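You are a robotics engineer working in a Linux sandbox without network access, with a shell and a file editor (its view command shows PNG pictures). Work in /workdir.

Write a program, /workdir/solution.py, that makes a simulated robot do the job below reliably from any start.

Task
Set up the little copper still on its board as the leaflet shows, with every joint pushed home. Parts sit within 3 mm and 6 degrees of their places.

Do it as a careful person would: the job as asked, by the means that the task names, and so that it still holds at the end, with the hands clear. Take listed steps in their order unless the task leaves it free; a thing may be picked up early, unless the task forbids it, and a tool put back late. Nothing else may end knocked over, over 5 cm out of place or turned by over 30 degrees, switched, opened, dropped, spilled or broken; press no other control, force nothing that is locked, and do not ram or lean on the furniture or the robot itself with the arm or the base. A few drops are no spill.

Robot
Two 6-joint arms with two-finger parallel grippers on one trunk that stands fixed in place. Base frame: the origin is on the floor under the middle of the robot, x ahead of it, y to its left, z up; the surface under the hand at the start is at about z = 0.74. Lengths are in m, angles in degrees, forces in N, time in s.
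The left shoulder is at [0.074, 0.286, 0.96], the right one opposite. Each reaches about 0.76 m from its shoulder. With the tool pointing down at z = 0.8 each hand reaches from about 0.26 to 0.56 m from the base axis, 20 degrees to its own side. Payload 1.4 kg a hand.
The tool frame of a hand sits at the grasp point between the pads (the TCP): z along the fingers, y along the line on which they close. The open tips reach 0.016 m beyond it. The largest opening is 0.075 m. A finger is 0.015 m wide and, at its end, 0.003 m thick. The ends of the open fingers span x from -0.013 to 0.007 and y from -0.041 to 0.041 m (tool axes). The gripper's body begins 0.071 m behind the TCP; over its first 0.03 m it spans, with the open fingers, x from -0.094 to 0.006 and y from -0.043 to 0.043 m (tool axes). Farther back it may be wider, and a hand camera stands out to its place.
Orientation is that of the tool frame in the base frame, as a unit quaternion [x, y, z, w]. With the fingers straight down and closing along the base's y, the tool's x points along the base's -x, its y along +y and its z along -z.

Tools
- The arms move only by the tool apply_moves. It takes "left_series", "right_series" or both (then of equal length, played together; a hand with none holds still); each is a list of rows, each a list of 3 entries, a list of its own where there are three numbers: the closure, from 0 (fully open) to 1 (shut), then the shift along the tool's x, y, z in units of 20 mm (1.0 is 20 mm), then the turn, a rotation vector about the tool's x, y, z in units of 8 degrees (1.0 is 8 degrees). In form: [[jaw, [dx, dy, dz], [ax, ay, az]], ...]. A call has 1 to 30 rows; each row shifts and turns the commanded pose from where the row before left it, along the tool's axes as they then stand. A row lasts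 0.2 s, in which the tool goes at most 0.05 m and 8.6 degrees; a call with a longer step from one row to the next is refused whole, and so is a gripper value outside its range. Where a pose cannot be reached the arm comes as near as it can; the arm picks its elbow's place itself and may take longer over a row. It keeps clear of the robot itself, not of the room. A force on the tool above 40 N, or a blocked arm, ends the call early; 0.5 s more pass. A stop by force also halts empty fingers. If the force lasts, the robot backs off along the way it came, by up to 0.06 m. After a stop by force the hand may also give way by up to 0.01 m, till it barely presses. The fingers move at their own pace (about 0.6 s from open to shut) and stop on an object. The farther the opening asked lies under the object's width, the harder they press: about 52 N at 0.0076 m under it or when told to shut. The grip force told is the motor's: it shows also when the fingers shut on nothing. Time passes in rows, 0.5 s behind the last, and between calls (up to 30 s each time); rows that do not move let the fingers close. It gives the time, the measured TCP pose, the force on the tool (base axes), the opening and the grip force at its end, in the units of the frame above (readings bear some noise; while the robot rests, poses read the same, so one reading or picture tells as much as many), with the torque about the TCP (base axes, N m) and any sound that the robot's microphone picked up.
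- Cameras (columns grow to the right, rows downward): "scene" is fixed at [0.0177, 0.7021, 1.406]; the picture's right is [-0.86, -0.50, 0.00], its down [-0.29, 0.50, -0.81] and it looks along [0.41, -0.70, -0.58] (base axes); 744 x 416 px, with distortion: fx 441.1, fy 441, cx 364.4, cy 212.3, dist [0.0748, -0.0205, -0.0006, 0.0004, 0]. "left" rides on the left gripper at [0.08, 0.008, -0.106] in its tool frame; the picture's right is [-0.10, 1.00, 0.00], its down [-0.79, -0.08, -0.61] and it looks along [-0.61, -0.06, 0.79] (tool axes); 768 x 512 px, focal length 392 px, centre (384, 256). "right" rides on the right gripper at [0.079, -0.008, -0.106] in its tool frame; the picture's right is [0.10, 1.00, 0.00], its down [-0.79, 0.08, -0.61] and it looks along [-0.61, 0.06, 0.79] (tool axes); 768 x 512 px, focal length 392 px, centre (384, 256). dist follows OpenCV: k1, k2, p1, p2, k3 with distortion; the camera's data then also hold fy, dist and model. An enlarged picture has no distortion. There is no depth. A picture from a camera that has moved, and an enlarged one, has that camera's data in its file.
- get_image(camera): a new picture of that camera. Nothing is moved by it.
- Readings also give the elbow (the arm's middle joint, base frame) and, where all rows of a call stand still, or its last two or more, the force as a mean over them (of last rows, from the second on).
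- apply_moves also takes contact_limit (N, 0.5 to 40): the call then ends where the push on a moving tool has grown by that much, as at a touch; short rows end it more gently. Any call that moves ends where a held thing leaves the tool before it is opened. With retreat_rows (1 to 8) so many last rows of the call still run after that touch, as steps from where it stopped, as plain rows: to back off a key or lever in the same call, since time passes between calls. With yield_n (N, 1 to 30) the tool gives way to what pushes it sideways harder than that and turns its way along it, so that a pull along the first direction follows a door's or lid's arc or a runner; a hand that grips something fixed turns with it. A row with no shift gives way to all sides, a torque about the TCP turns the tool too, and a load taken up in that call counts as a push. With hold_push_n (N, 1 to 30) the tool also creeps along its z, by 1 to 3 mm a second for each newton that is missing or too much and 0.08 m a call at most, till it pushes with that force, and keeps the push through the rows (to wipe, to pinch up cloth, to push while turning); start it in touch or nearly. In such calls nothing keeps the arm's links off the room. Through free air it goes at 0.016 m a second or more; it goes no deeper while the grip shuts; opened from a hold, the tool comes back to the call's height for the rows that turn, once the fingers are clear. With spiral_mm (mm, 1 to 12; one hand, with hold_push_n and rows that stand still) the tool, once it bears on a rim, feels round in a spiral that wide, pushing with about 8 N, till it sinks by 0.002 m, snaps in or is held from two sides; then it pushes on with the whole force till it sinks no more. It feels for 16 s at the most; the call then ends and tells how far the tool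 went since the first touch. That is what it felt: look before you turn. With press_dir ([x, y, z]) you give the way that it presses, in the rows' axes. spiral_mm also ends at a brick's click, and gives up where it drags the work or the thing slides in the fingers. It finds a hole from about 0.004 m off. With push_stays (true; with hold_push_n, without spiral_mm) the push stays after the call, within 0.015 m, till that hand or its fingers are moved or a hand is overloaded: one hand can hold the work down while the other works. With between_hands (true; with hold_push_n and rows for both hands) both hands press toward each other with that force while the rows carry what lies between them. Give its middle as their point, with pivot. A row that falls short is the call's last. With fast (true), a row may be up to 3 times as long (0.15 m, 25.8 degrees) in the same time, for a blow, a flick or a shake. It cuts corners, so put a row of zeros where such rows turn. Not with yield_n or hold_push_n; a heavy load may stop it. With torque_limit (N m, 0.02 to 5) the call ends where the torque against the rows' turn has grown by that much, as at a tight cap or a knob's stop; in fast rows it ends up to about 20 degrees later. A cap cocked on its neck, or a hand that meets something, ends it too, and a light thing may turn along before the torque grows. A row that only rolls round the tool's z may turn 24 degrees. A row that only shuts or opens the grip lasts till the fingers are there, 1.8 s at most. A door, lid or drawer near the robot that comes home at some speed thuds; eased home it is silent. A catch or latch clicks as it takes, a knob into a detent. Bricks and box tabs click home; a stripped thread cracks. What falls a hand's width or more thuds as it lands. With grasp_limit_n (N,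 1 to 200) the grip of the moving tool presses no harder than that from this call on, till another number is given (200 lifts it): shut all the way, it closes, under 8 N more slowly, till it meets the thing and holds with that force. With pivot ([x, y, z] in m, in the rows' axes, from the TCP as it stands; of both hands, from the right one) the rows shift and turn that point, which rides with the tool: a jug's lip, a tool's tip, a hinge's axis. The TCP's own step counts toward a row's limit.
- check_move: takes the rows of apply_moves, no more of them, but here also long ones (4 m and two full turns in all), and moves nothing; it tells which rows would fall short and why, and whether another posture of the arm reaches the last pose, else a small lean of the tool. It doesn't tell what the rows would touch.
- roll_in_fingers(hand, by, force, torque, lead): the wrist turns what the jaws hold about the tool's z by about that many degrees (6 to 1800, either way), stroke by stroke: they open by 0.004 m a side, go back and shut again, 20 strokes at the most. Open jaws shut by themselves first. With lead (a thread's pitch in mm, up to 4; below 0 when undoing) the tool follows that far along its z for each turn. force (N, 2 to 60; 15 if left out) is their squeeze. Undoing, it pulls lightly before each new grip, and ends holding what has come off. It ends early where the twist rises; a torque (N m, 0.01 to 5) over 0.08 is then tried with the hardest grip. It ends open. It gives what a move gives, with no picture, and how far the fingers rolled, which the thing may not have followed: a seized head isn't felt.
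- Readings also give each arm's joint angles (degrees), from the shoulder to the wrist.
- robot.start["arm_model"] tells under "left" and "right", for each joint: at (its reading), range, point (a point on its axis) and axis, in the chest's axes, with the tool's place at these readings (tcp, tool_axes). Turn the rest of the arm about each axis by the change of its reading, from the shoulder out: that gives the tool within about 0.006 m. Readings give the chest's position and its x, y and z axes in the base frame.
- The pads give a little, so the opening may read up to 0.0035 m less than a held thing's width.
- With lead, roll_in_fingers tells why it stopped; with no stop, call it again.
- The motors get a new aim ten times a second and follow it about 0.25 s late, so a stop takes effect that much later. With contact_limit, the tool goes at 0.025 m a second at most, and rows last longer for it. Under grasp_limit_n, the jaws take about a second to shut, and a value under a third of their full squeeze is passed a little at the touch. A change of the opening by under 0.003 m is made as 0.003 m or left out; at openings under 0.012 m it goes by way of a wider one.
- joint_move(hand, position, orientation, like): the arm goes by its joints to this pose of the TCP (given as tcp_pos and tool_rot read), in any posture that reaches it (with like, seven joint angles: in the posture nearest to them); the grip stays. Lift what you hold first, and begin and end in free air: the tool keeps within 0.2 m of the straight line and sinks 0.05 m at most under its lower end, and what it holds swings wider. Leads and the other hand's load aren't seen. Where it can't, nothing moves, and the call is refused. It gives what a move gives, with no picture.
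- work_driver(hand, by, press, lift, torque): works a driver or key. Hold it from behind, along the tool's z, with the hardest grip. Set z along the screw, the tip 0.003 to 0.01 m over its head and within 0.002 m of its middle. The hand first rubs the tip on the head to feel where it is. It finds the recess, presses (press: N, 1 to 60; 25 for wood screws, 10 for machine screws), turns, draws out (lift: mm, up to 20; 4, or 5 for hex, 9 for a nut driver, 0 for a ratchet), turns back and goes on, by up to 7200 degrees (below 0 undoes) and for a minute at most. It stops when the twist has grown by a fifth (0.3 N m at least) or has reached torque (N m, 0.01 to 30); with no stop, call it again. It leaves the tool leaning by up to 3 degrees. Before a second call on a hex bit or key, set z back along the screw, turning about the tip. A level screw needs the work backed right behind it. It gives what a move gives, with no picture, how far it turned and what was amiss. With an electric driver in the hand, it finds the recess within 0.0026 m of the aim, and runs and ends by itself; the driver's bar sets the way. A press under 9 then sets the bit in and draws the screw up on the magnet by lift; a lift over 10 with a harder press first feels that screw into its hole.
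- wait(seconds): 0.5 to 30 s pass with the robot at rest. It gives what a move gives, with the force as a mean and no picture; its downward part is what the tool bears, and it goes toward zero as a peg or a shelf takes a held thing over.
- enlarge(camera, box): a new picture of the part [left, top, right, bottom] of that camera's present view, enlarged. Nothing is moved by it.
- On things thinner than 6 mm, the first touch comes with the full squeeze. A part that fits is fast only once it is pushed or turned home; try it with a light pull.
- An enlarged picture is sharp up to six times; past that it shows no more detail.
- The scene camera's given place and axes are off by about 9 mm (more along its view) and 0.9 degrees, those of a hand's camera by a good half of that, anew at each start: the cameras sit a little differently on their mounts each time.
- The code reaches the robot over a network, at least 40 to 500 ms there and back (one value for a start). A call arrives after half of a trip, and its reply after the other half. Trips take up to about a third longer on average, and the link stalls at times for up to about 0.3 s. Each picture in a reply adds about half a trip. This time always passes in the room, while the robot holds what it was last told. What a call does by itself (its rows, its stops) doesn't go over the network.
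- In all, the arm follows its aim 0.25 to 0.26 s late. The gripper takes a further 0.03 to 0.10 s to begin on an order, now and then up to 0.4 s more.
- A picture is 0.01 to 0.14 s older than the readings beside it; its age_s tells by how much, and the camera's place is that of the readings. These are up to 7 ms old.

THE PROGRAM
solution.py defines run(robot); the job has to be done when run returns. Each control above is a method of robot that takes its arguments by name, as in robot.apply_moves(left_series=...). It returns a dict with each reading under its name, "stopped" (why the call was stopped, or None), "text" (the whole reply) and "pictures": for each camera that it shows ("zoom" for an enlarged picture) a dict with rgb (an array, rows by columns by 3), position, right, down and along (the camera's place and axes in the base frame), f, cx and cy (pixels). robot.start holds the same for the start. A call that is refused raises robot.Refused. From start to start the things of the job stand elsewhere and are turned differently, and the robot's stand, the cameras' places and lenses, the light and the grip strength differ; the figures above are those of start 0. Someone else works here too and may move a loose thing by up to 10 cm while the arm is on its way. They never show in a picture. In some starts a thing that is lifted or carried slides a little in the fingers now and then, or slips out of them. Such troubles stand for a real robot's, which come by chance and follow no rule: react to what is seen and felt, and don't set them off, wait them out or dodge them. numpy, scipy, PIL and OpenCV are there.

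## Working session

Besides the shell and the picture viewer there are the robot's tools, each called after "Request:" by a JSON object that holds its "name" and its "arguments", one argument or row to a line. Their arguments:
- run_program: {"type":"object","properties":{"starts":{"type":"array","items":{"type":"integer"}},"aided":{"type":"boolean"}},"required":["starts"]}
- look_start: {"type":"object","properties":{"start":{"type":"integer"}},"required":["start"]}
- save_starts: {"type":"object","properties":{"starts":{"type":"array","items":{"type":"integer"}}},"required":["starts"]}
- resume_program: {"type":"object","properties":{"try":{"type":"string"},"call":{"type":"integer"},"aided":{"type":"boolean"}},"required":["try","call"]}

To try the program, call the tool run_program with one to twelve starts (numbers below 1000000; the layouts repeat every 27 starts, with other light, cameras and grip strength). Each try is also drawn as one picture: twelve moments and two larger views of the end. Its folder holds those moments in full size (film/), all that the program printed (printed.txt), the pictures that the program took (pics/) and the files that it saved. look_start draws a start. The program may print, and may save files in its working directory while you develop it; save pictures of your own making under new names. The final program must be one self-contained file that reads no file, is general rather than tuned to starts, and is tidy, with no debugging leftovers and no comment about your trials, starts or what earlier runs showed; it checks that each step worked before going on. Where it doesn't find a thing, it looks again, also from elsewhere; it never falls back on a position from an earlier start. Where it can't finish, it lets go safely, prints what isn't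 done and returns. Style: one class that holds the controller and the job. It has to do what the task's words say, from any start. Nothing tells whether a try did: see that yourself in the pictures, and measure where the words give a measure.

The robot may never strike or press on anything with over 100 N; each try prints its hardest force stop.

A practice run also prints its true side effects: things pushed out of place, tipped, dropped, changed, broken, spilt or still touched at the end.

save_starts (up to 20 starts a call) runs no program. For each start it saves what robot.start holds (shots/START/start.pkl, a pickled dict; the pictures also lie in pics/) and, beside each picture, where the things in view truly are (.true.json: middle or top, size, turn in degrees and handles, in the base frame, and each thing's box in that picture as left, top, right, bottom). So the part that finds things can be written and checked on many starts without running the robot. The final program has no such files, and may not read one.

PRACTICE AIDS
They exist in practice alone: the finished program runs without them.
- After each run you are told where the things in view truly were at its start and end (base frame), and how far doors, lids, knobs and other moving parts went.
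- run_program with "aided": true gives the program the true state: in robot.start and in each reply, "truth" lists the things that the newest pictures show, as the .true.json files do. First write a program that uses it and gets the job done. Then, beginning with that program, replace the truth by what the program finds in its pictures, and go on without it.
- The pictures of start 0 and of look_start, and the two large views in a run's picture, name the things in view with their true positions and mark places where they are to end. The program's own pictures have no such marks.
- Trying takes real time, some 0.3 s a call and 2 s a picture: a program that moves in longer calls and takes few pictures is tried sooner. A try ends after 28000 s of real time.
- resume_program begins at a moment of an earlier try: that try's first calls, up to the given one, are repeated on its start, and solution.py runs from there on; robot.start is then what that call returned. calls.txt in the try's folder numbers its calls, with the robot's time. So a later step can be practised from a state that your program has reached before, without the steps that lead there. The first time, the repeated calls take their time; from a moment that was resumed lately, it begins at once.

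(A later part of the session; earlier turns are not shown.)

```bash
cd /workdir && cat src/40_vision.py
```

```text
# ---------------------------------------------------------------- pictures

def spread(shift, lean, height=None, yaw=None):
    return np.diag(np.square([shift, shift, height or shift, lean, lean, yaw or lean]))


def body(frame, prior=None, parent=None):
    """A pose that a fit may change. mean is where it is expected and prior the covariance of that,
    both in the frame of the parent body if there is one. Without a prior it is fixed."""
    mean = frame.copy() if parent is None else inverse(parent.pose) @ frame
    return Rec(pose=frame.copy(), mean=mean, prior=prior, parent=parent, cov=prior)


def fixed(bodies):
    return {name: body(b.pose) for name, b in bodies.items()}


def camera_pose(picture):
    axes = np.column_stack([picture["right"], picture["down"], picture["along"]])
    return pose(Rotation.from_matrix(axes).as_matrix(), picture["position"])


def make_view(picture, carrier, mount=np.eye(4)):
    """A picture made ready for fitting; its camera sits at mount on the body carrier."""
    rgb = np.asarray(picture["rgb"])
    image = cv2.GaussianBlur(rgb.astype(np.float32), (0, 0), 0.7)
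    red, green, blue = cv2.split(cv2.GaussianBlur(image, (0, 0), 0.6))
    bluish = np.minimum((blue - red) / (blue + red + 30), 1.6 * (green - red) / (green + red + 30))
    table = bluish > 0.15
    usual, bright = (np.median(bluish[table]), np.median(blue[table])) if table.mean() > 0.02 else (0.3, 130.0)
    table = np.clip((bluish / usual - 0.25) / 0.3, 0, 1) * np.clip((blue / bright - 0.25) / 0.15, 0, 1)
    return Rec(image=image, table=table.astype(np.float32), size=np.array(rgb.shape[1::-1]), f=picture["f"],
               centre=np.array([picture["cx"], picture["cy"]]) - 0.5, carrier=carrier, mount=mount,
               hidden=np.zeros(rgb.shape[:2], np.uint8), screens=[], grain=None)


def lens_of(view):
    return view.carrier.pose @ view.mount


def project(view, points):
    local = apply(inverse(lens_of(view)), points)
    return view.centre + view.f * local[..., :2] / np.maximum(local[..., 2:], 1e-4), local[..., 2]


def sight(view, pixels):
    """Directions, in the base frame, of the lines of sight through pixels."""
    rays = np.c_[(np.reshape(pixels, (-1, 2)) - view.centre) / view.f, np.ones(np.size(pixels) // 2)]
    return unit(rays @ lens_of(view)[:3, :3].T)


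def on_level(view, pixels, height):
    rays, eye = sight(view, pixels), lens_of(view)[:3, 3]
    return eye + rays * ((height - eye[2]) / np.minimum(rays[:, 2], -1e-3))[:, None]


def in_picture(view, pixels, depth, border=3):
    inside = (depth > 0.02) & (pixels >= border).all(-1) & (pixels < view.size - border - 1).all(-1)
    at = np.clip(pixels, 0, view.size - 1).astype(int)
    return inside & (view.hidden[at[..., 1], at[..., 0]] == 0)


def cover(view, mask, points, radius=0.0):
    """Paints into the mask the convex outline of points, or of balls of that radius round them."""
    local = apply(inverse(lens_of(view)), points)
    if radius:
        local = (local[:, None] + radius * BALL).reshape(-1, 3)
    if local[:, 2].max() > 0.01:
        pixels = view.centre + view.f * local[:, :2] / np.maximum(local[:, 2:], 0.01)
        cv2.fillConvexPoly(mask, cv2.convexHull(np.int32(np.clip(pixels, -9000, 9000))), 1)


def visible_edges(view, name, frame, others=()):
    """The model edges of a thing that the view shows; others are (name, pose, margin) that may hide them."""
    shape, eye = shape_of(name), lens_of(view)[:3, 3]
    points, normals, lengths, trust, rim = outline_of(shape, apply(inverse(frame), eye[None])[0])
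    world = apply(frame, points)
    keep = np.flatnonzero((lengths > 0) & in_picture(view, *project(view, world)))
    start = world[keep] + 0.3 * MM * rim[keep, None] * (normals[keep] @ frame[:3, :3].T)
    for other, place, margin in [(name, frame, -0.25 * MM), *others, *view.screens]:
        other = shape_of(other)
        middle = apply(place, other.middle[None])[0]
        if len(keep) and (norm(np.cross(middle - eye, unit(start - eye))) < other.radius + margin).any():
            free = ~blocked(other, place, start, eye, margin)
            keep, start = keep[free], start[free]
    return Rec(name=name, index=keep, points=points[keep], normals=normals[keep], lengths=lengths[keep],
               trust=trust[keep], rim=rim[keep])


def edges_in_view(view, edges, frame):
    """Pixels, normals in the picture and lengths in pixels of model edges."""
    world = apply(frame, edges.points)
    pixels, depth = project(view, world)
    normal = unit((edges.normals @ frame[:3, :3].T @ lens_of(view)[:3, :3])[:, :2])
    return pixels, normal, edges.lengths * view.f / np.maximum(depth, 0.02)


def pick(image, pixels):
    flat = pixels.reshape(len(pixels), -1, 2).astype(np.float32)
    out = cv2.remap(image, flat, None, cv2.INTER_LINEAR, borderMode=cv2.BORDER_REPLICATE)
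    return out.reshape(pixels.shape[:-1] + image.shape[2:])


def find_edges(view, pixels, normal, rim, reach):
    """Looks across each model edge for the picture's edge: its offset in pixels and how clear it is."""
    half = int(np.ceil(2.5 * reach)) + 3
    across = np.arange(-half, half + 1.0)
    tangent = normal[:, ::-1] * (1, -1)
    grid = (pixels[:, None, None] + across[:, None, None] * normal[:, None, None]
            + np.array([-2.0, 0.0, 2.0])[:, None] * tangent[:, None, None])
    strip = pick(view.image, grid)
    line = strip.mean(2)
    step = norm(line[:, 2:] - line[:, :-2])
    askew = norm(strip[:, 1:-1, 2] - strip[:, 1:-1, 0]) / 2
    floor = 4 + 0.045 * norm(line[:, 1:-1])
    clear = np.clip(step ** 2 - 3 * askew ** 2, 0, None) / (step ** 2 + floor ** 2)
    table = pick(view.table, grid[:, :, 1])
    inner, outer = table[:, :-4], table[:, 4:]
    clear = clear[:, 1:-1] * np.where(rim[:, None], (1 - 0.85 * inner) * (1 + 0.7 * np.clip(outer - inner, 0, 1)), 1 - 0.7 * inner * outer)
    left, middle, right = step[:, :-2], step[:, 1:-1], step[:, 2:]
    offset = across[2:-2] + np.clip(0.5 * (left - right) / np.minimum(left - 2 * middle + right, -1e-6), -0.5, 0.5)
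    merit = clear * ((middle >= left) & (middle > right)) * np.exp(-0.5 * (offset / reach) ** 2)
    best = (merit * (middle / (middle.max(1, keepdims=True) + 1e-6)) ** 0.3).argmax(1)
    rows = np.arange(len(best))
    return offset[rows, best], np.minimum(clear[rows, best], 1.3) * (merit[rows, best] > 0)


def grain_of(view, blur):
    """The direction of the picture's edges at doubled angle, and its table share, both blurred."""
    if view.grain is None:
        gx, gy = (cv2.Sobel(view.image, cv2.CV_32F, *order) / 4 for order in ((1, 0), (0, 1)))
        xx, yy, xy = dot(gx, gx), dot(gy, gy), dot(gx, gy)
        scale = xx + yy + (6 + 0.06 * norm(view.image)) ** 2
        view.grain = {0: np.dstack([(xx - yy) / scale, 2 * xy / scale, view.table]).astype(np.float32)}
    if blur not in view.grain:
        view.grain[blur] = cv2.GaussianBlur(view.grain[0], (0, 0), blur)
        view.grain[blur][..., :2] *= max(1.0, blur / 1.3)
    return view.grain[blur]


def match_scores(view, pixels, normal, weight, rim, blur):
    """How well model edges lie on the picture's edges, for each of several placings of them."""
    grain, normal = grain_of(view, blur), np.broadcast_to(normal, pixels.shape)
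    here, nx, ny = pick(grain, pixels), normal[..., 0], normal[..., 1]
    score = here[..., 0] * (nx * nx - ny * ny) + here[..., 1] * 2 * nx * ny
    if rim.any():
        inner, outer = (pick(grain, pixels[:, rim] + side * (1.5 + blur) * normal[:, rim])[..., 2] for side in (-1, 1))
        score[:, rim] += 0.5 * outer * (1 - inner) - 0.5 * inner
    return (score * in_picture(view, pixels, 1.0, 0)) @ weight / (weight.sum() + 1e-9)


def pose_scores(view, edges, frames, blur):
    """The same for several poses of one thing."""
    some = slice(None, None, max(1, len(edges.index) // 200))
    pixels, _ = project(view, apply(frames, edges.points[some]))
    normal = unit((edges.normals[some] @ np.swapaxes(frames[:, :3, :3], 1, 2) @ lens_of(view)[:3, :3])[..., :2])
    return match_scores(view, pixels, normal, (edges.lengths * edges.trust)[some], edges.rim[some], blur)


def best_shift(view, pixels, normal, weight, rim, reach, blur=1):
    """The shift within reach (pixels) that lays model edges best on the picture's, and its score."""
    every = max(1, len(pixels) // 350)
    pixels, *edges = (a[::every] for a in (pixels, normal, weight, rim))
    best, score = np.zeros(2), 0.0
    for blur in sorted({blur, min(blur, 2), 1}, reverse=True):
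        span = np.arange(-int(reach / blur + 1), int(reach / blur + 1) + 1) * float(blur)
        shifts = np.stack(np.meshgrid(span, span), -1).reshape(-1, 2)
        shifts = shifts[norm(shifts) <= reach + blur]
        scores = match_scores(view, pixels + best + shifts[:, None], *edges, blur)
        k = (scores - 0.03 * (norm(shifts) / (reach + blur)) ** 2).argmax()
        best, score, reach = best + shifts[k], scores[k], 1.5 * blur
    return best, score


def edge_rows(view, edges, frame, reach):
    """One equation for each edge found: its slope in the base frame, its offset and its weight."""
    pixels, normal, length = edges_in_view(view, edges, frame)
    offset, clear = find_edges(view, pixels, normal, edges.rim, reach)
    world = apply(frame, edges.points)
    depth = np.maximum(project(view, world)[1], 0.02)
    slope = np.c_[normal * view.f, -dot(normal, pixels - view.centre)] / depth[:, None] @ lens_of(view)[:3, :3].T
    noise = np.hypot(0.35, 0.12 * MM * view.f / depth)
    share = np.minimum(length / 6, 1) * edges.trust
    return Rec(world=world, slope=slope, offset=offset, noise=noise, share=share, clear=clear,
               weight=share * clear / noise ** 2 / 6)


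def in_sight(view, name, frame):
    """Whether a thing may reach into the picture."""
    shape = shape_of(name)
    pixel, depth = project(view, apply(frame, shape.middle[None]))
    reach = 1.5 * view.f * shape.radius / max(depth[0] - shape.radius, 0.01)
    return depth[0] > -shape.radius and (pixel > -reach).all() and (pixel < view.size + reach).all()


def prior_rows(free, slot):
    """The normal equations of what is expected of the free bodies."""
    matrix, vector = np.zeros((6 * len(free),) * 2), np.zeros(6 * len(free))
    for b in free:
        slope, expected, axes = np.zeros((6, 6 * len(free))), b.mean, np.eye(6)
        slope[:, slot[id(b)]] = np.eye(6)
        if b.parent is not None:
            expected, axes = b.parent.pose @ b.mean, np.kron(np.eye(2), b.parent.pose[:3, :3])
            if id(b.parent) in slot:
                slope[:, slot[id(b.parent)]] = -carried(b.pose[:3, 3] - b.parent.pose[:3, 3])
        weighted = slope.T @ axes @ np.linalg.inv(b.prior) @ axes.T
        matrix += weighted @ slope
        vector += weighted @ difference(expected, b.pose)
    return matrix, vector


def fit(views, things, reaches, others=None):
    """Moves the free bodies of views and things till the model edges lie on the pictures' edges.

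    things and others map names to bodies; the others only hide. The edges are sought within each of reaches
    (pixels) in turn. Gives, for each view's number and name, the length (pixels) of edge that should show
    and the share of it that was found in its place.
    """
    bodies = {id(b): b for b in [view.carrier for view in views] + list(things.values())}
    free = [b for b in bodies.values() if b.prior is not None]
    slot = {id(b): slice(6 * i, 6 * i + 6) for i, b in enumerate(free)}
    shown, support = {}, {}
    for count, reach in enumerate(reaches):
        rows = []
        for k, view in enumerate(views):
            if count in (0, len(reaches) // 2):
                near = {n: b for n, b in {**(others or {}), **things}.items() if in_sight(view, n, b.pose)}
                for name in [n for n in near if n in things]:
                    screens = [(n, b.pose, 0.2 * MM) for n, b in near.items() if n != name]
                    shown[k, name] = visible_edges(view, name, things[name].pose, screens)
            for name, thing in things.items():
                if (k, name) in shown and len(shown[k, name].index) > 3:
                    row = edge_rows(view, shown[k, name], thing.pose, reach)
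                    row.key, row.columns, parts = (k, name), [], [np.zeros((len(row.offset), 0))]
                    for b, sign in ((thing, 1), (view.carrier, -1)):
                        if id(b) in slot:
                            row.columns += range(slot[id(b)].start, slot[id(b)].stop)
                            parts.append(sign * np.c_[row.slope, np.cross(row.world - b.pose[:3, 3], row.slope)])
                    row.jacobian = np.hstack(parts)
                    rows.append(row)
        expected, step = prior_rows(free, slot), np.zeros(6 * len(free))
        for _ in range(3):
            matrix, vector = (a.copy() for a in expected)
            for row in rows:
                miss = (row.offset - row.jacobian @ step[row.columns]) / np.maximum(0.6 * reach, 1.3 * row.noise)
                weighted = row.jacobian.T * (row.weight / (1 + miss ** 2) ** 2)
                matrix[np.ix_(row.columns, row.columns)] += weighted @ row.jacobian
                vector[row.columns] += weighted @ row.offset
            step = np.linalg.solve(matrix, vector)
        for b in free:
            b.pose = nudged(b.pose, step[slot[id(b)]])
    cov = np.linalg.inv(matrix)
    for b in free:
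        b.cov = cov[slot[id(b)], slot[id(b)]]
        if id(b.parent) in slot:
            link = np.zeros((6, len(cov)))
            link[:, slot[id(b)]], link[:, slot[id(b.parent)]] = np.eye(6), -carried(b.pose[:3, 3] - b.parent.pose[:3, 3])
            axes = np.kron(np.eye(2), b.parent.pose[:3, :3])
            b.cov = axes.T @ link @ cov @ link.T @ axes
    for row in rows:
        hit = (abs(row.offset - row.jacobian @ step[row.columns]) < 0.4 + 1.5 * row.noise) * np.minimum(row.clear * 2, 1)
        support[row.key] = (6 * row.share.sum(), row.share @ hit / row.share.sum())
    return support


def backing(support, name=None):
    """Of a fit's result: the length of a thing's edges that should show, and the share found."""
    length, share = np.array([(1e-6, 0.0)] + [v for key, v in support.items() if name in (None, key[1])]).T
    return length.sum(), length @ share / length.sum()


def aim(view, things, reach, blur):
    """Turns the view's camera so that the things, all together, fall best on the picture's edges."""
    parts = []
    for name, thing in things.items():
        if in_sight(view, name, thing.pose):
            edges = visible_edges(view, name, thing.pose)
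            parts.append((*edges_in_view(view, edges, thing.pose), edges.trust, edges.rim))
    if sum(len(part[0]) for part in parts) > 10:
        pixels, normal, length, trust, rim = (np.concatenate(a) for a in zip(*parts))
        shift, _ = best_shift(view, pixels, normal, length * trust, rim, reach, blur)
        lens, middle = lens_of(view), pixels.mean(0)
        lens[:3, :3] = swing(sight(view, middle + shift)[0], sight(view, middle)[0]) @ lens[:3, :3]
        view.carrier.pose = lens @ inverse(view.mount)
```

```bash
cd /workdir && cat src/50_arm.py src/60_parts.py
```

```text
# ---------------------------------------------------------------- arms

SIDE = {"left": 1, "right": -1}
OTHER = {"left": "right", "right": "left"}
JOINT_LOW = np.array([-148, -88, 2, -88, 2, -118]) * DEG
JOINT_HIGH = np.array([173, 118, 175, 88, 178, 118]) * DEG
UPPER_ARM, FOREARM, ELBOW_SET = 0.264, np.hypot(0.245, 0.06), np.arctan2(0.06, 0.245)
WRIST_LINK = 0.074
WRIST_TO_TCP = np.array([0.044, 0.0, 0.1663])
TOOL_AHEAD = np.array([[0.0, 0, 1], [0, 1, 0], [-1, 0, 0]])
FOLDED = np.array([0, -15, 80, 70, 90, 0]) * DEG
PARKED = np.array([-55, -10, 90, 70, 90, 0]) * DEG
FULL_OPENING = 0.075
PLATFORM_MIDDLE, PLATFORM_HALF = np.array([0.0, 0.0, 0.877]), np.array([0.182, 0.402, 0.026])
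FAR = 0.03
LOCAL_ERROR = spread(0.55 * MM, 0.13 * DEG)
HAND_BALLS = MM * np.array(
    [(x, y, -73, 19) for x in (-81, -57, -33, -9) for y in (-30, -10, 10, 30)] + [(-82, 0, -95, 24)]
    + [(-44, 0, z, 37) for z in (-105, -135)] + [(x, 0, -121, 13) for x in (0, 20, 40, 60)]
    + [(83, y, -116, 22) for y in (-13, 13)], float)
LINK_BALLS = np.array([(t, 0.05) for t in np.arange(0, 1.01, 0.2)] + [(t, 0.045) for t in np.arange(1.2, 2.01, 0.2)]
                      + [(2.5, 0.042), (3, 0.042), (4, 0.045)])


def arm_foot(hand):
    return np.array([0.06, 0.3 * SIDE[hand], 0.96])


def bearing(hand, point):
    """Direction and distance of a point, in plan, from the foot of an arm."""
    offset = np.asarray(point)[..., :2] - arm_foot(hand)[:2]
    return np.arctan2(offset[..., 1], offset[..., 0]), norm(offset)


def tool_axes(heading, tilt, roll=0.0):
    """The tool leaning by tilt from straight down, its fingers toward heading."""
    return rot(2, heading) @ rot(1, np.pi / 2 - tilt) @ TOOL_AHEAD @ rot(2, roll)


def forward(hand, q):
    """For joint angles q: the tool's pose, and the places of shoulder, elbow, forearm end, wrist and wrist motor."""
    side = SIDE[hand]
    plane = rot(2, -side * q[..., 0])
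    fore = q[..., 1] + q[..., 2] - ELBOW_SET
    pitch = q[..., 1] + q[..., 2] + q[..., 3] - np.pi / 2
    joints = [arm_foot(hand) + 0.02 * plane[..., 0]]
    for length, angle in ((UPPER_ARM, q[..., 1]), (FOREARM, fore), (WRIST_LINK, pitch + np.pi / 2), (0.06, pitch)):
        joints.append(joints[-1] + length * (np.sin(angle)[..., None] * plane[..., 0] + np.cos(angle)[..., None] * UP))
    axes = plane @ rot(1, pitch) @ rot(2, side * (q[..., 4] - np.pi / 2)) @ rot(0, -side * q[..., 5]) @ TOOL_AHEAD
    return pose(axes, joints[3] + axes @ WRIST_TO_TCP), np.stack(joints, -2)


def backward(hand, tool):
    """Joint angles for tool poses, and the room (radians) left to the nearest limit; below 0 is out of reach."""
    side = SIDE[hand]
    wrist = tool[..., :3, 3] - tool[..., :3, :3] @ WRIST_TO_TCP - arm_foot(hand)
    heading = np.arctan2(wrist[..., 1], wrist[..., 0])
    a = rot(2, -heading) @ tool[..., :3, :3] @ TOOL_AHEAD.T
    pitch = wrap(np.arctan2(-a[..., 2, 0], a[..., 0, 0]) - np.pi / 2) + np.pi / 2
    sway, roll = np.arcsin(np.clip(a[..., 1, 0], -1, 1)), np.arctan2(-a[..., 1, 2], a[..., 1, 1])
    x = norm(wrist[..., :2]) - 0.02 - WRIST_LINK * np.cos(pitch)
    z = wrist[..., 2] + WRIST_LINK * np.sin(pitch)
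    cos = (x * x + z * z - UPPER_ARM ** 2 - FOREARM ** 2) / (2 * UPPER_ARM * FOREARM)
    bend = np.arccos(np.clip(cos, -1, 1))
    upper = np.arctan2(x, z) - np.arctan2(FOREARM * np.sin(bend), UPPER_ARM + FOREARM * np.cos(bend))
    elbow = bend + ELBOW_SET
    q = np.stack([-side * heading, upper, elbow, pitch - upper - elbow + np.pi / 2, np.pi / 2 + side * sway, -side * roll], -1)
    room = np.minimum(q - JOINT_LOW, JOINT_HIGH - q).min(-1)
    room = np.minimum(room, np.minimum(bend / 3, (70 * DEG - abs(sway))))
    room = np.minimum(room, (norm(wrist[..., :2]) - 0.05) * 5)
    return q, np.where(abs(cos) < 1, room, -1.0)


def fault_slopes(hand, q):
    """How far the tool is off its reading for each of an arm's possible faults, at their likely size."""
    tool, joints = forward(hand, q)
    tip, foot, axes = tool[..., :3, 3], arm_foot(hand), np.moveaxis(tool[..., :3, :3], -1, 0)
    shoulder, elbow, forearm, wrist, motor = np.moveaxis(joints, -2, 0)
    across = rot(2, -SIDE[hand] * q[..., 0])[..., 1]
    hinges = [(UP, foot, 0.5), (across, shoulder, 1.0), (across, elbow, 0.6), (across, forearm, 2.6),
              (unit(motor - wrist), wrist, 1.5), (axes[2], wrist, 1.6)]
    hinges += [(axis, foot, 0.8) for axis in np.eye(3)] + [(axis, tip, 0.4) for axis in axes]
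    slides = [(axis, 7.0) for axis in np.eye(3)] + [(axis, 2.5) for axis in axes]
    columns = [np.concatenate([np.cross(axis, tip - point), axis + 0 * tip], -1) * size * DEG for axis, point, size in hinges]
    columns += [np.concatenate([axis + 0 * tip, 0 * tip], -1) * size * MM for axis, size in slides]
    return np.stack(columns, -1)


def likeness(q, spell, sightings):
    """How much of the error that the faults leave unexplained a posture shares with sighted ones.

    A spell is a time with the same load, in which the error is more alike.
    """
    apart = (np.square(q[..., None, :] - np.reshape([s.q for s in sightings], (-1, 6))) * (1, 1, 1, 1, 1, 0.3)).sum(-1)
    return np.exp(-apart / 0.5) * np.array([1 + 2 * (s.spell == spell) for s in sightings])


def learn_faults(arm):
    """Regresses the arm's error on all the sightings of its true pose."""
    if arm.sightings:
        arm.slopes = np.vstack([fault_slopes(arm.hand, s.q) for s in arm.sightings])
        alike = np.array([likeness(s.q, s.spell, arm.sightings) for s in arm.sightings])
        noise = block_diag(*[s.noise for s in arm.sightings])
        arm.gain = np.linalg.inv(arm.slopes @ arm.slopes.T + np.kron(alike, LOCAL_ERROR) + noise)
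        arm.weights = arm.gain @ np.concatenate([s.error for s in arm.sightings])


def pose_error(arm, q):
    """The expected step from the tool's pose as read to its true pose."""
    local = likeness(q, arm.spell, arm.sightings) @ arm.weights.reshape(-1, 6) @ LOCAL_ERROR
    return fault_slopes(arm.hand, q) @ (arm.slopes.T @ arm.weights) + local


def pose_doubt(arm, q):
    slopes = fault_slopes(arm.hand, q)
    shared = slopes @ arm.slopes.T + np.kron(likeness(q, arm.spell, arm.sightings), LOCAL_ERROR)
    return slopes @ slopes.T + 3 * LOCAL_ERROR - shared @ arm.gain @ shared.T + spread(0.6 * MM, 0.15 * DEG)


def sighting(q, spell, reading, tool):
    """What the pictures alone told of a fitted tool's error."""
    sharp = np.linalg.inv(tool.cov)
    noise = np.linalg.inv(sharp - np.linalg.inv(tool.prior) + np.linalg.inv(spread(0.05, 10 * DEG)))
    error = difference(tool.mean, reading) + noise @ sharp @ difference(tool.pose, tool.mean)
    return Rec(q=q, spell=spell, error=error, noise=noise + spread(0.25 * MM, 0.07 * DEG))


def true_tool(arm, q):
    return nudged(forward(arm.hand, q)[0], pose_error(arm, q))


def order_for(arm, tool):
    """The pose to command so that the tool truly gets to these poses, its joint angles and their room."""
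    order = tool
    for _ in range(2):
        order = nudged(tool, -pose_error(arm, backward(arm.hand, order)[0]))
    return (order, *backward(arm.hand, order))


def strain(q, room):
    """A cost for postures near a limit or with a far turned wrist."""
    cost = 2 * np.clip(1 - room / (14 * DEG), 0, 1) ** 2 + 4 * np.clip(1 - room / (2.5 * DEG), 0, 1)
    cost = cost + 0.5 * (q[..., 4] - np.pi / 2) ** 2 + 0.12 * q[..., 5] ** 2
    return np.where((room > 0.3 * DEG) & (abs(q[..., 0]) < 105 * DEG), cost, np.inf)


def hand_pieces(tool, opening):
    """The hand as (shape name, pose) pairs."""
    return [("finger+", tool @ pose(position=(0, opening / 2, 0))),
            ("finger-", tool @ pose(position=(0, -opening / 2, 0))), ("palm", tool), ("lens", tool)]


@lru_cache(None)
def finger_points():
    points = []
    for z in (16, 13, 9, 5, 0, -6, -12, -19, -26, -33, -41, -49, -58):
        back, front, inner, outer = (np.interp(-z, -np.array(FINGER)[:, 0], column) for column in np.array(FINGER).T[1:])
        across = np.linspace(back, front, 2 + int((front - back) / (6 if z > -10 else 12)))
        points += [(x, y, z) for x in across for y in (inner, outer)]
    return np.array(points) * MM


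def hand_balls(opening):
    """The hand as balls in the tool's frame, rows of x, y, z and radius; those of the fingers are points."""
    finger = np.c_[finger_points() + (0, opening / 2, 0), np.zeros(len(finger_points()))]
    return np.vstack([HAND_BALLS, finger, finger * (1, -1, 1, 1)])


def link_balls(hand, q):
    """The arm's links as balls: first those of the upper arm."""
    joints = forward(hand, q)[1]
    share = np.array([np.interp(LINK_BALLS[:, 0], range(5), column) for column in np.eye(5)]).T
    centres = share @ joints
    return np.concatenate([centres, np.broadcast_to(LINK_BALLS[:, 1:], centres.shape[:-1] + (1,))], -1)


def placed_balls(frames, balls):
    centres = apply(frames, balls[:, :3])
    return np.concatenate([centres, np.broadcast_to(balls[:, 3:], centres.shape[:-1] + (1,))], -1)


def gap_to_things(balls, things):
    """The least gap (up to FAR) between each set of balls and the things, which are (name, pose) pairs."""
    flat = balls.reshape(-1, 4)
    gap, low, high = np.full(len(flat), FAR), flat[:, :3].min(0), flat[:, :3].max(0)
    for name, frame in things:
        shape = shape_of(name)
        middle = apply(frame, shape.middle[None])[0]
        if norm(middle - np.clip(middle, low, high)) < shape.radius + FAR + flat[:, 3].max():
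            local = apply(inverse(frame), flat[:, :3])
            near = np.flatnonzero(np.maximum(shape.low - local, local - shape.high).max(1) < FAR + flat[:, 3])
            if len(near):
                gap[near] = np.minimum(gap[near], distance(shape, local[near]) - flat[near, 3])
    return gap.reshape(balls.shape[:-1]).min(-1)


def gap_to_room(balls):
    """The same for the table and the platform that the arms stand on."""
    beyond = abs(balls[..., :3] - PLATFORM_MIDDLE) - PLATFORM_HALF
    platform = norm(np.maximum(beyond, 0)) + np.minimum(beyond.max(-1), 0)
    return (np.minimum(balls[..., 2] - TABLE_Z, platform) - balls[..., 3]).min(-1)


def gap_between(balls, others):
    apart = norm(balls[..., :, None, :3] - others[..., None, :, :3]) - balls[..., :, None, 3] - others[..., None, :, 3]
    return apart.min((-1, -2))


def hand_mask(view, opening, margin):
    """The pixels of a hand camera's view that its own hand covers."""
    mask = np.zeros(view.size[::-1], np.uint8)
    for name, frame in hand_pieces(view.carrier.pose, opening)[:2]:
        for piece in SHAPES[name]:
            cover(view, mask, apply(frame, np.array(piece[1]) * MM))
    for half, front in ((opening / MM / 2 + 25, -58), (52, -66)):
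        palm = [(x, y, z) for x in (-96, 6) for y in (-half, half) for z in (-85, front)]
        cover(view, mask, apply(view.carrier.pose, np.array(palm) * MM))
    return np.uint8(cv2.distanceTransform(1 - mask, cv2.DIST_L2, 3) <= margin * view.f / 0.11)


def rows_for(poses, jaw):
    """The rows of apply_moves that lead through commanded poses."""
    steps = inverse(poses[:-1]) @ poses[1:]
    return [[jaw, (step[:3, 3] / 0.02).tolist(), (rotvec(step[:3, :3]) / (8 * DEG)).tolist()] for step in steps]


def between(start, end, count):
    """Poses on the straight way from start to end, without start."""
    return nudged(start, np.outer(np.arange(1, count + 1) / count, difference(end, start)))


def paced(poses, pace, ease):
    """Poses, one for each row, along a way: no step is over pace, and the first and last steps are shorter."""
    steps = [difference(b, a) for a, b in zip(poses, poses[1:])]
    effort = np.r_[0, np.cumsum([max(norm(s[:3]) / pace, norm(s[3:]) / min(7 * DEG, 5 * pace), 1e-9) for s in steps])]
    count = int(np.ceil(effort[-1] + 2 * ease))
    speed = np.minimum(np.minimum(np.arange(1, count + 1), np.arange(count, 0, -1)) / (ease + 1), 1)
    at = np.interp(np.cumsum(speed) / speed.sum() * effort[-1], effort, np.arange(len(poses)))
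    index = np.minimum(at.astype(int), len(steps) - 1)
    return np.concatenate([poses[:1], nudged(poses[index], np.array(steps)[index] * (at - index)[:, None])])


# ---------------------------------------------------------------- the parts and how to hold them

def part(base, x, z, entry, over, press, grasps):
    """A part sits at (x, 0, z) on its base, the last entry mm of its way in a socket, and comes in from over mm above.

    To push it home the soft arm is sent press mm beyond. Grasps are (middle, closing direction, width, force, cost).
    """
    return Rec(base=base, seat=pose(position=(x * MM, 0, z * MM)), entry=entry * MM, over=over * MM, press=press * MM,
               grasps=grasps)


X, Y, Z = (1, 0, 0), (0, 1, 0), (0, 0, 1)
ROUND_TUBE = [(0.151 * np.sin(a), np.cos(a), 0.989 * np.sin(a)) for a in np.arange(-75, 91, 15) * DEG]
PARTS = {
    "cup": part("board", 65, 18, 6.5, 35, 3, [((0, 0, 36), Y, 40.5, 22, 0), ((0, 0, 20), Y, 35, 22, 0.8),
                                              ((0, 0, 5), Y, 32, 22, 0.8)]),
    "burner": part("board", -65, 18, 6.5, 35, 3, [((0, 0, 14), Y, 44, 35, 0), ((0, 0, 16), Y, 44, 35, 0.3),
                                                  ((0, 0, 7), Y, 44, 35, 0.6)]),
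    "stand": part("board", 65, 18, 10, 65, 3, [((0, 0, 58), Y, 58, 40, 0)]
                  + [((x, 0, z), Y, 58, 60, 0.7) for x, z in ((-30, 56), (30, 56), (-38, 20), (38, 20))]
                  + [((x, 0, 58), X, 29, 60, 0.9) for x in (-31.5, 31.5)]
                  + [((x, y, z), X, 16, 60, 1.2) for x in (-38, 38) for y, z in ((-20, 30), (20, 30), (0, 9))]
                  + [((x, y, 58), Z, 12, 60, 1.2) for x in (-17, 17) for y in (-22, 22)]),
    "furnace": part("board", -65, 18, 6.5, 58, 3, [((0, 47.5, 47), Y, 7, 60, 0), ((0, 45.5, 6), Y, 3, 60, 0.8)]),
    "tub": part("stand", 0, 56, 7.5, 32, 3, [((0, 36.5, 72.5), Y, 5, 60, 0), ((0, 0, 3), Y, 40, 60, 1.0)]),
    "boiler": part("furnace", 0, 42, 10, 34, 4, [((0, 0, 70), Y, 56, 40, 0), ((0, 26.5, 71), Y, 3, 60, 1.5)]),
    "worm": part("tub", 0, 12, 10, 88, 6, [((0, 0, 75), Y, 21, 60, 0), ((0, 0, 45), Y, 44.5, 25, 1.0)]),
    "sieve": part("boiler", 0, 61, 15.5, 40, 4, [((0, 0, 25), Y, 14, 25, 0), ((0, 0, 2), Y, 48.4, 25, 1.0)]),
    "dome": part("boiler", 0, 68, 8, 48, 6, [((0, 0, 55), Y, 21, 60, 0), ((0, 0, 24), Y, 60, 60, 0.6)]),
    "neck": part("dome", 65, 28, 12, 36, 6, [((0, 0, 46), axis, 12, 60, 0.8 * abs(axis[2])) for axis in ROUND_TUBE]),
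    "thermometer": part("neck", -43.2, 60, 13, 36, 5, [((0, 0, 18.5), Y, 30, 60, 0), ((0, 0, 21), Y, 30, 60, 0.5),
                                                       ((0, 0, 5), Y, 6.4, 60, 1.0)]),
}
FIXTURES = ["board", "pipe holder", "block"]
SYMMETRY = {"board": 1, "pipe holder": 1, "leaflet": 1, "neck": 1, "stand": 2, "block": 4}
NECK_IN_HOLDER = pose(position=(0, 0, 6 * MM))
APPROACH, LIFT, CRUISE, CARRY = 0.045, 0.035, 0.105, 0.05
GOOD_ENOUGH = 4.5
TRIES = 16
SEAT_DOUBT = spread(1.5 * MM, 2.5 * DEG, 2 * MM)
GRIP_DOUBT = np.diag(np.square([2.5 * MM, 1.0 * MM, 2.5 * MM, 2.5 * DEG, 5 * DEG, 2.5 * DEG]))
GRIP_DRIFT = np.diag(np.square([0.7 * MM, 0.2 * MM, 0.7 * MM, 0.3 * DEG, 1 * DEG, 0.3 * DEG]))


def twins(name, count):
    """The turns about its own axis that leave a part as it was; count of them if it is round."""
    return pose(rot(2, np.linspace(0, 2 * np.pi, SYMMETRY.get(name, count), endpoint=False)))


def open_width(width):
    return min(width + 0.016, FULL_OPENING)


def release_width(width):
    return min(width + 0.011, FULL_OPENING)


@lru_cache(None)
def grasps_of(name):
    """The tool poses, in a part's frame, in which the fingers hold it without touching it elsewhere."""
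    grasps = []
    for middle, closing, width, force, cost in PARTS[name].grasps:
        depths = [(6, 0.0), (9, 0.1), (12, 0.45)] + [(15, 1.2)] * (width > 13 and name not in SYMMETRY)
        for y in np.outer((1, -1) if name in SYMMETRY or middle[1] else (1,), closing):
            down = unit(y[2] * y - UP + (0, 1e-6, 0))
            for angle in np.arange(-180, 180, 10 if name in SYMMETRY else 5) * DEG:
                z = turn(angle * y) @ down
                axes = np.column_stack([np.cross(y, z), y, z])
                for depth, extra in depths:
                    frame = pose(axes, (middle - axes @ (-3, 0, depth)) * MM)
                    openings = (width * MM + 3 * MM, (width * MM + open_width(width * MM)) / 2, open_width(width * MM))
                    gaps = [gap_to_things(placed_balls(frame, hand_balls(o)), [(name, np.eye(4))]) for o in openings]
                    if gaps[0] > -0.8 * MM and min(gaps[1:]) > 1.2 * MM:
                        grasps.append(Rec(frame=frame, width=width * MM, force=force, middle=np.array(middle) * MM,
                                          cost=cost + extra + 0.5 * (1 + z[2])))
    return grasps


@lru_cache(None)
def resting_poses(name):
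    """The poses, round the origin and at height 0, in which a part can lie on a table; upright comes first."""
    shape = shape_of(name)
    downs = {"stand": [-UP, UP, X, Y], "neck": [Y, np.negative(Y)]}.get(name, [-UP])
    if name not in SYMMETRY:
        around = -rot(1, np.arange(20, 181) * DEG)[:, :, 2]
        height = ((shape.skin - shape.skin.mean(0)) @ around.T).max(0)
        downs = downs + [around[k] for k in range(5, len(around)) if k == k - 5 + height[k - 5:k + 6].argmin()]
    frames = [pose(swing(np.array(down), -UP) if down[2] < 0.9999 else rot(0, np.pi)) for down in downs]
    return [shifted(f, -np.r_[apply(f, shape.middle[None])[0, :2], apply(f, shape.skin)[:, 2].min()]) for f in frames]


def cheapest_route(start, seat, stops, own):
    """The cheapest way, with up to three stops, as far as the costs at its places are known.

    Gives its cost and its legs: (hand's number, grasp's number, place to take from, place to put).
    """
    puts, takes = (np.array([seat.least] + [stop[k].least for stop in stops]) for k in (0, 1))
    fees = np.array([np.inf] + [stop[2] for stop in stops])
    remaining = [np.r_[0.0, np.full(len(stops), np.inf)]]
    onward = [own + puts[0]]
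    for _ in range(3 if stops else 0):
        remaining.append(np.r_[0.0, (fees + (takes + onward[-1]).min((1, 2)))[1:]])
        onward.append(own + (puts + remaining[-1][:, None, None]).min(0))
    cost, place, legs = (start.least + onward[-1]).min(), start, []
    while np.isfinite(cost) and place is not None:
        hand, grasp = np.unravel_index((place.least + onward.pop()).argmin(), place.least.shape)
        put, take, _ = ([(seat, None, 0)] + stops)[(puts[:, hand, grasp] + remaining.pop()).argmin()]
        legs.append((hand, grasp, place, put))
        place = take
    return cost, legs
```

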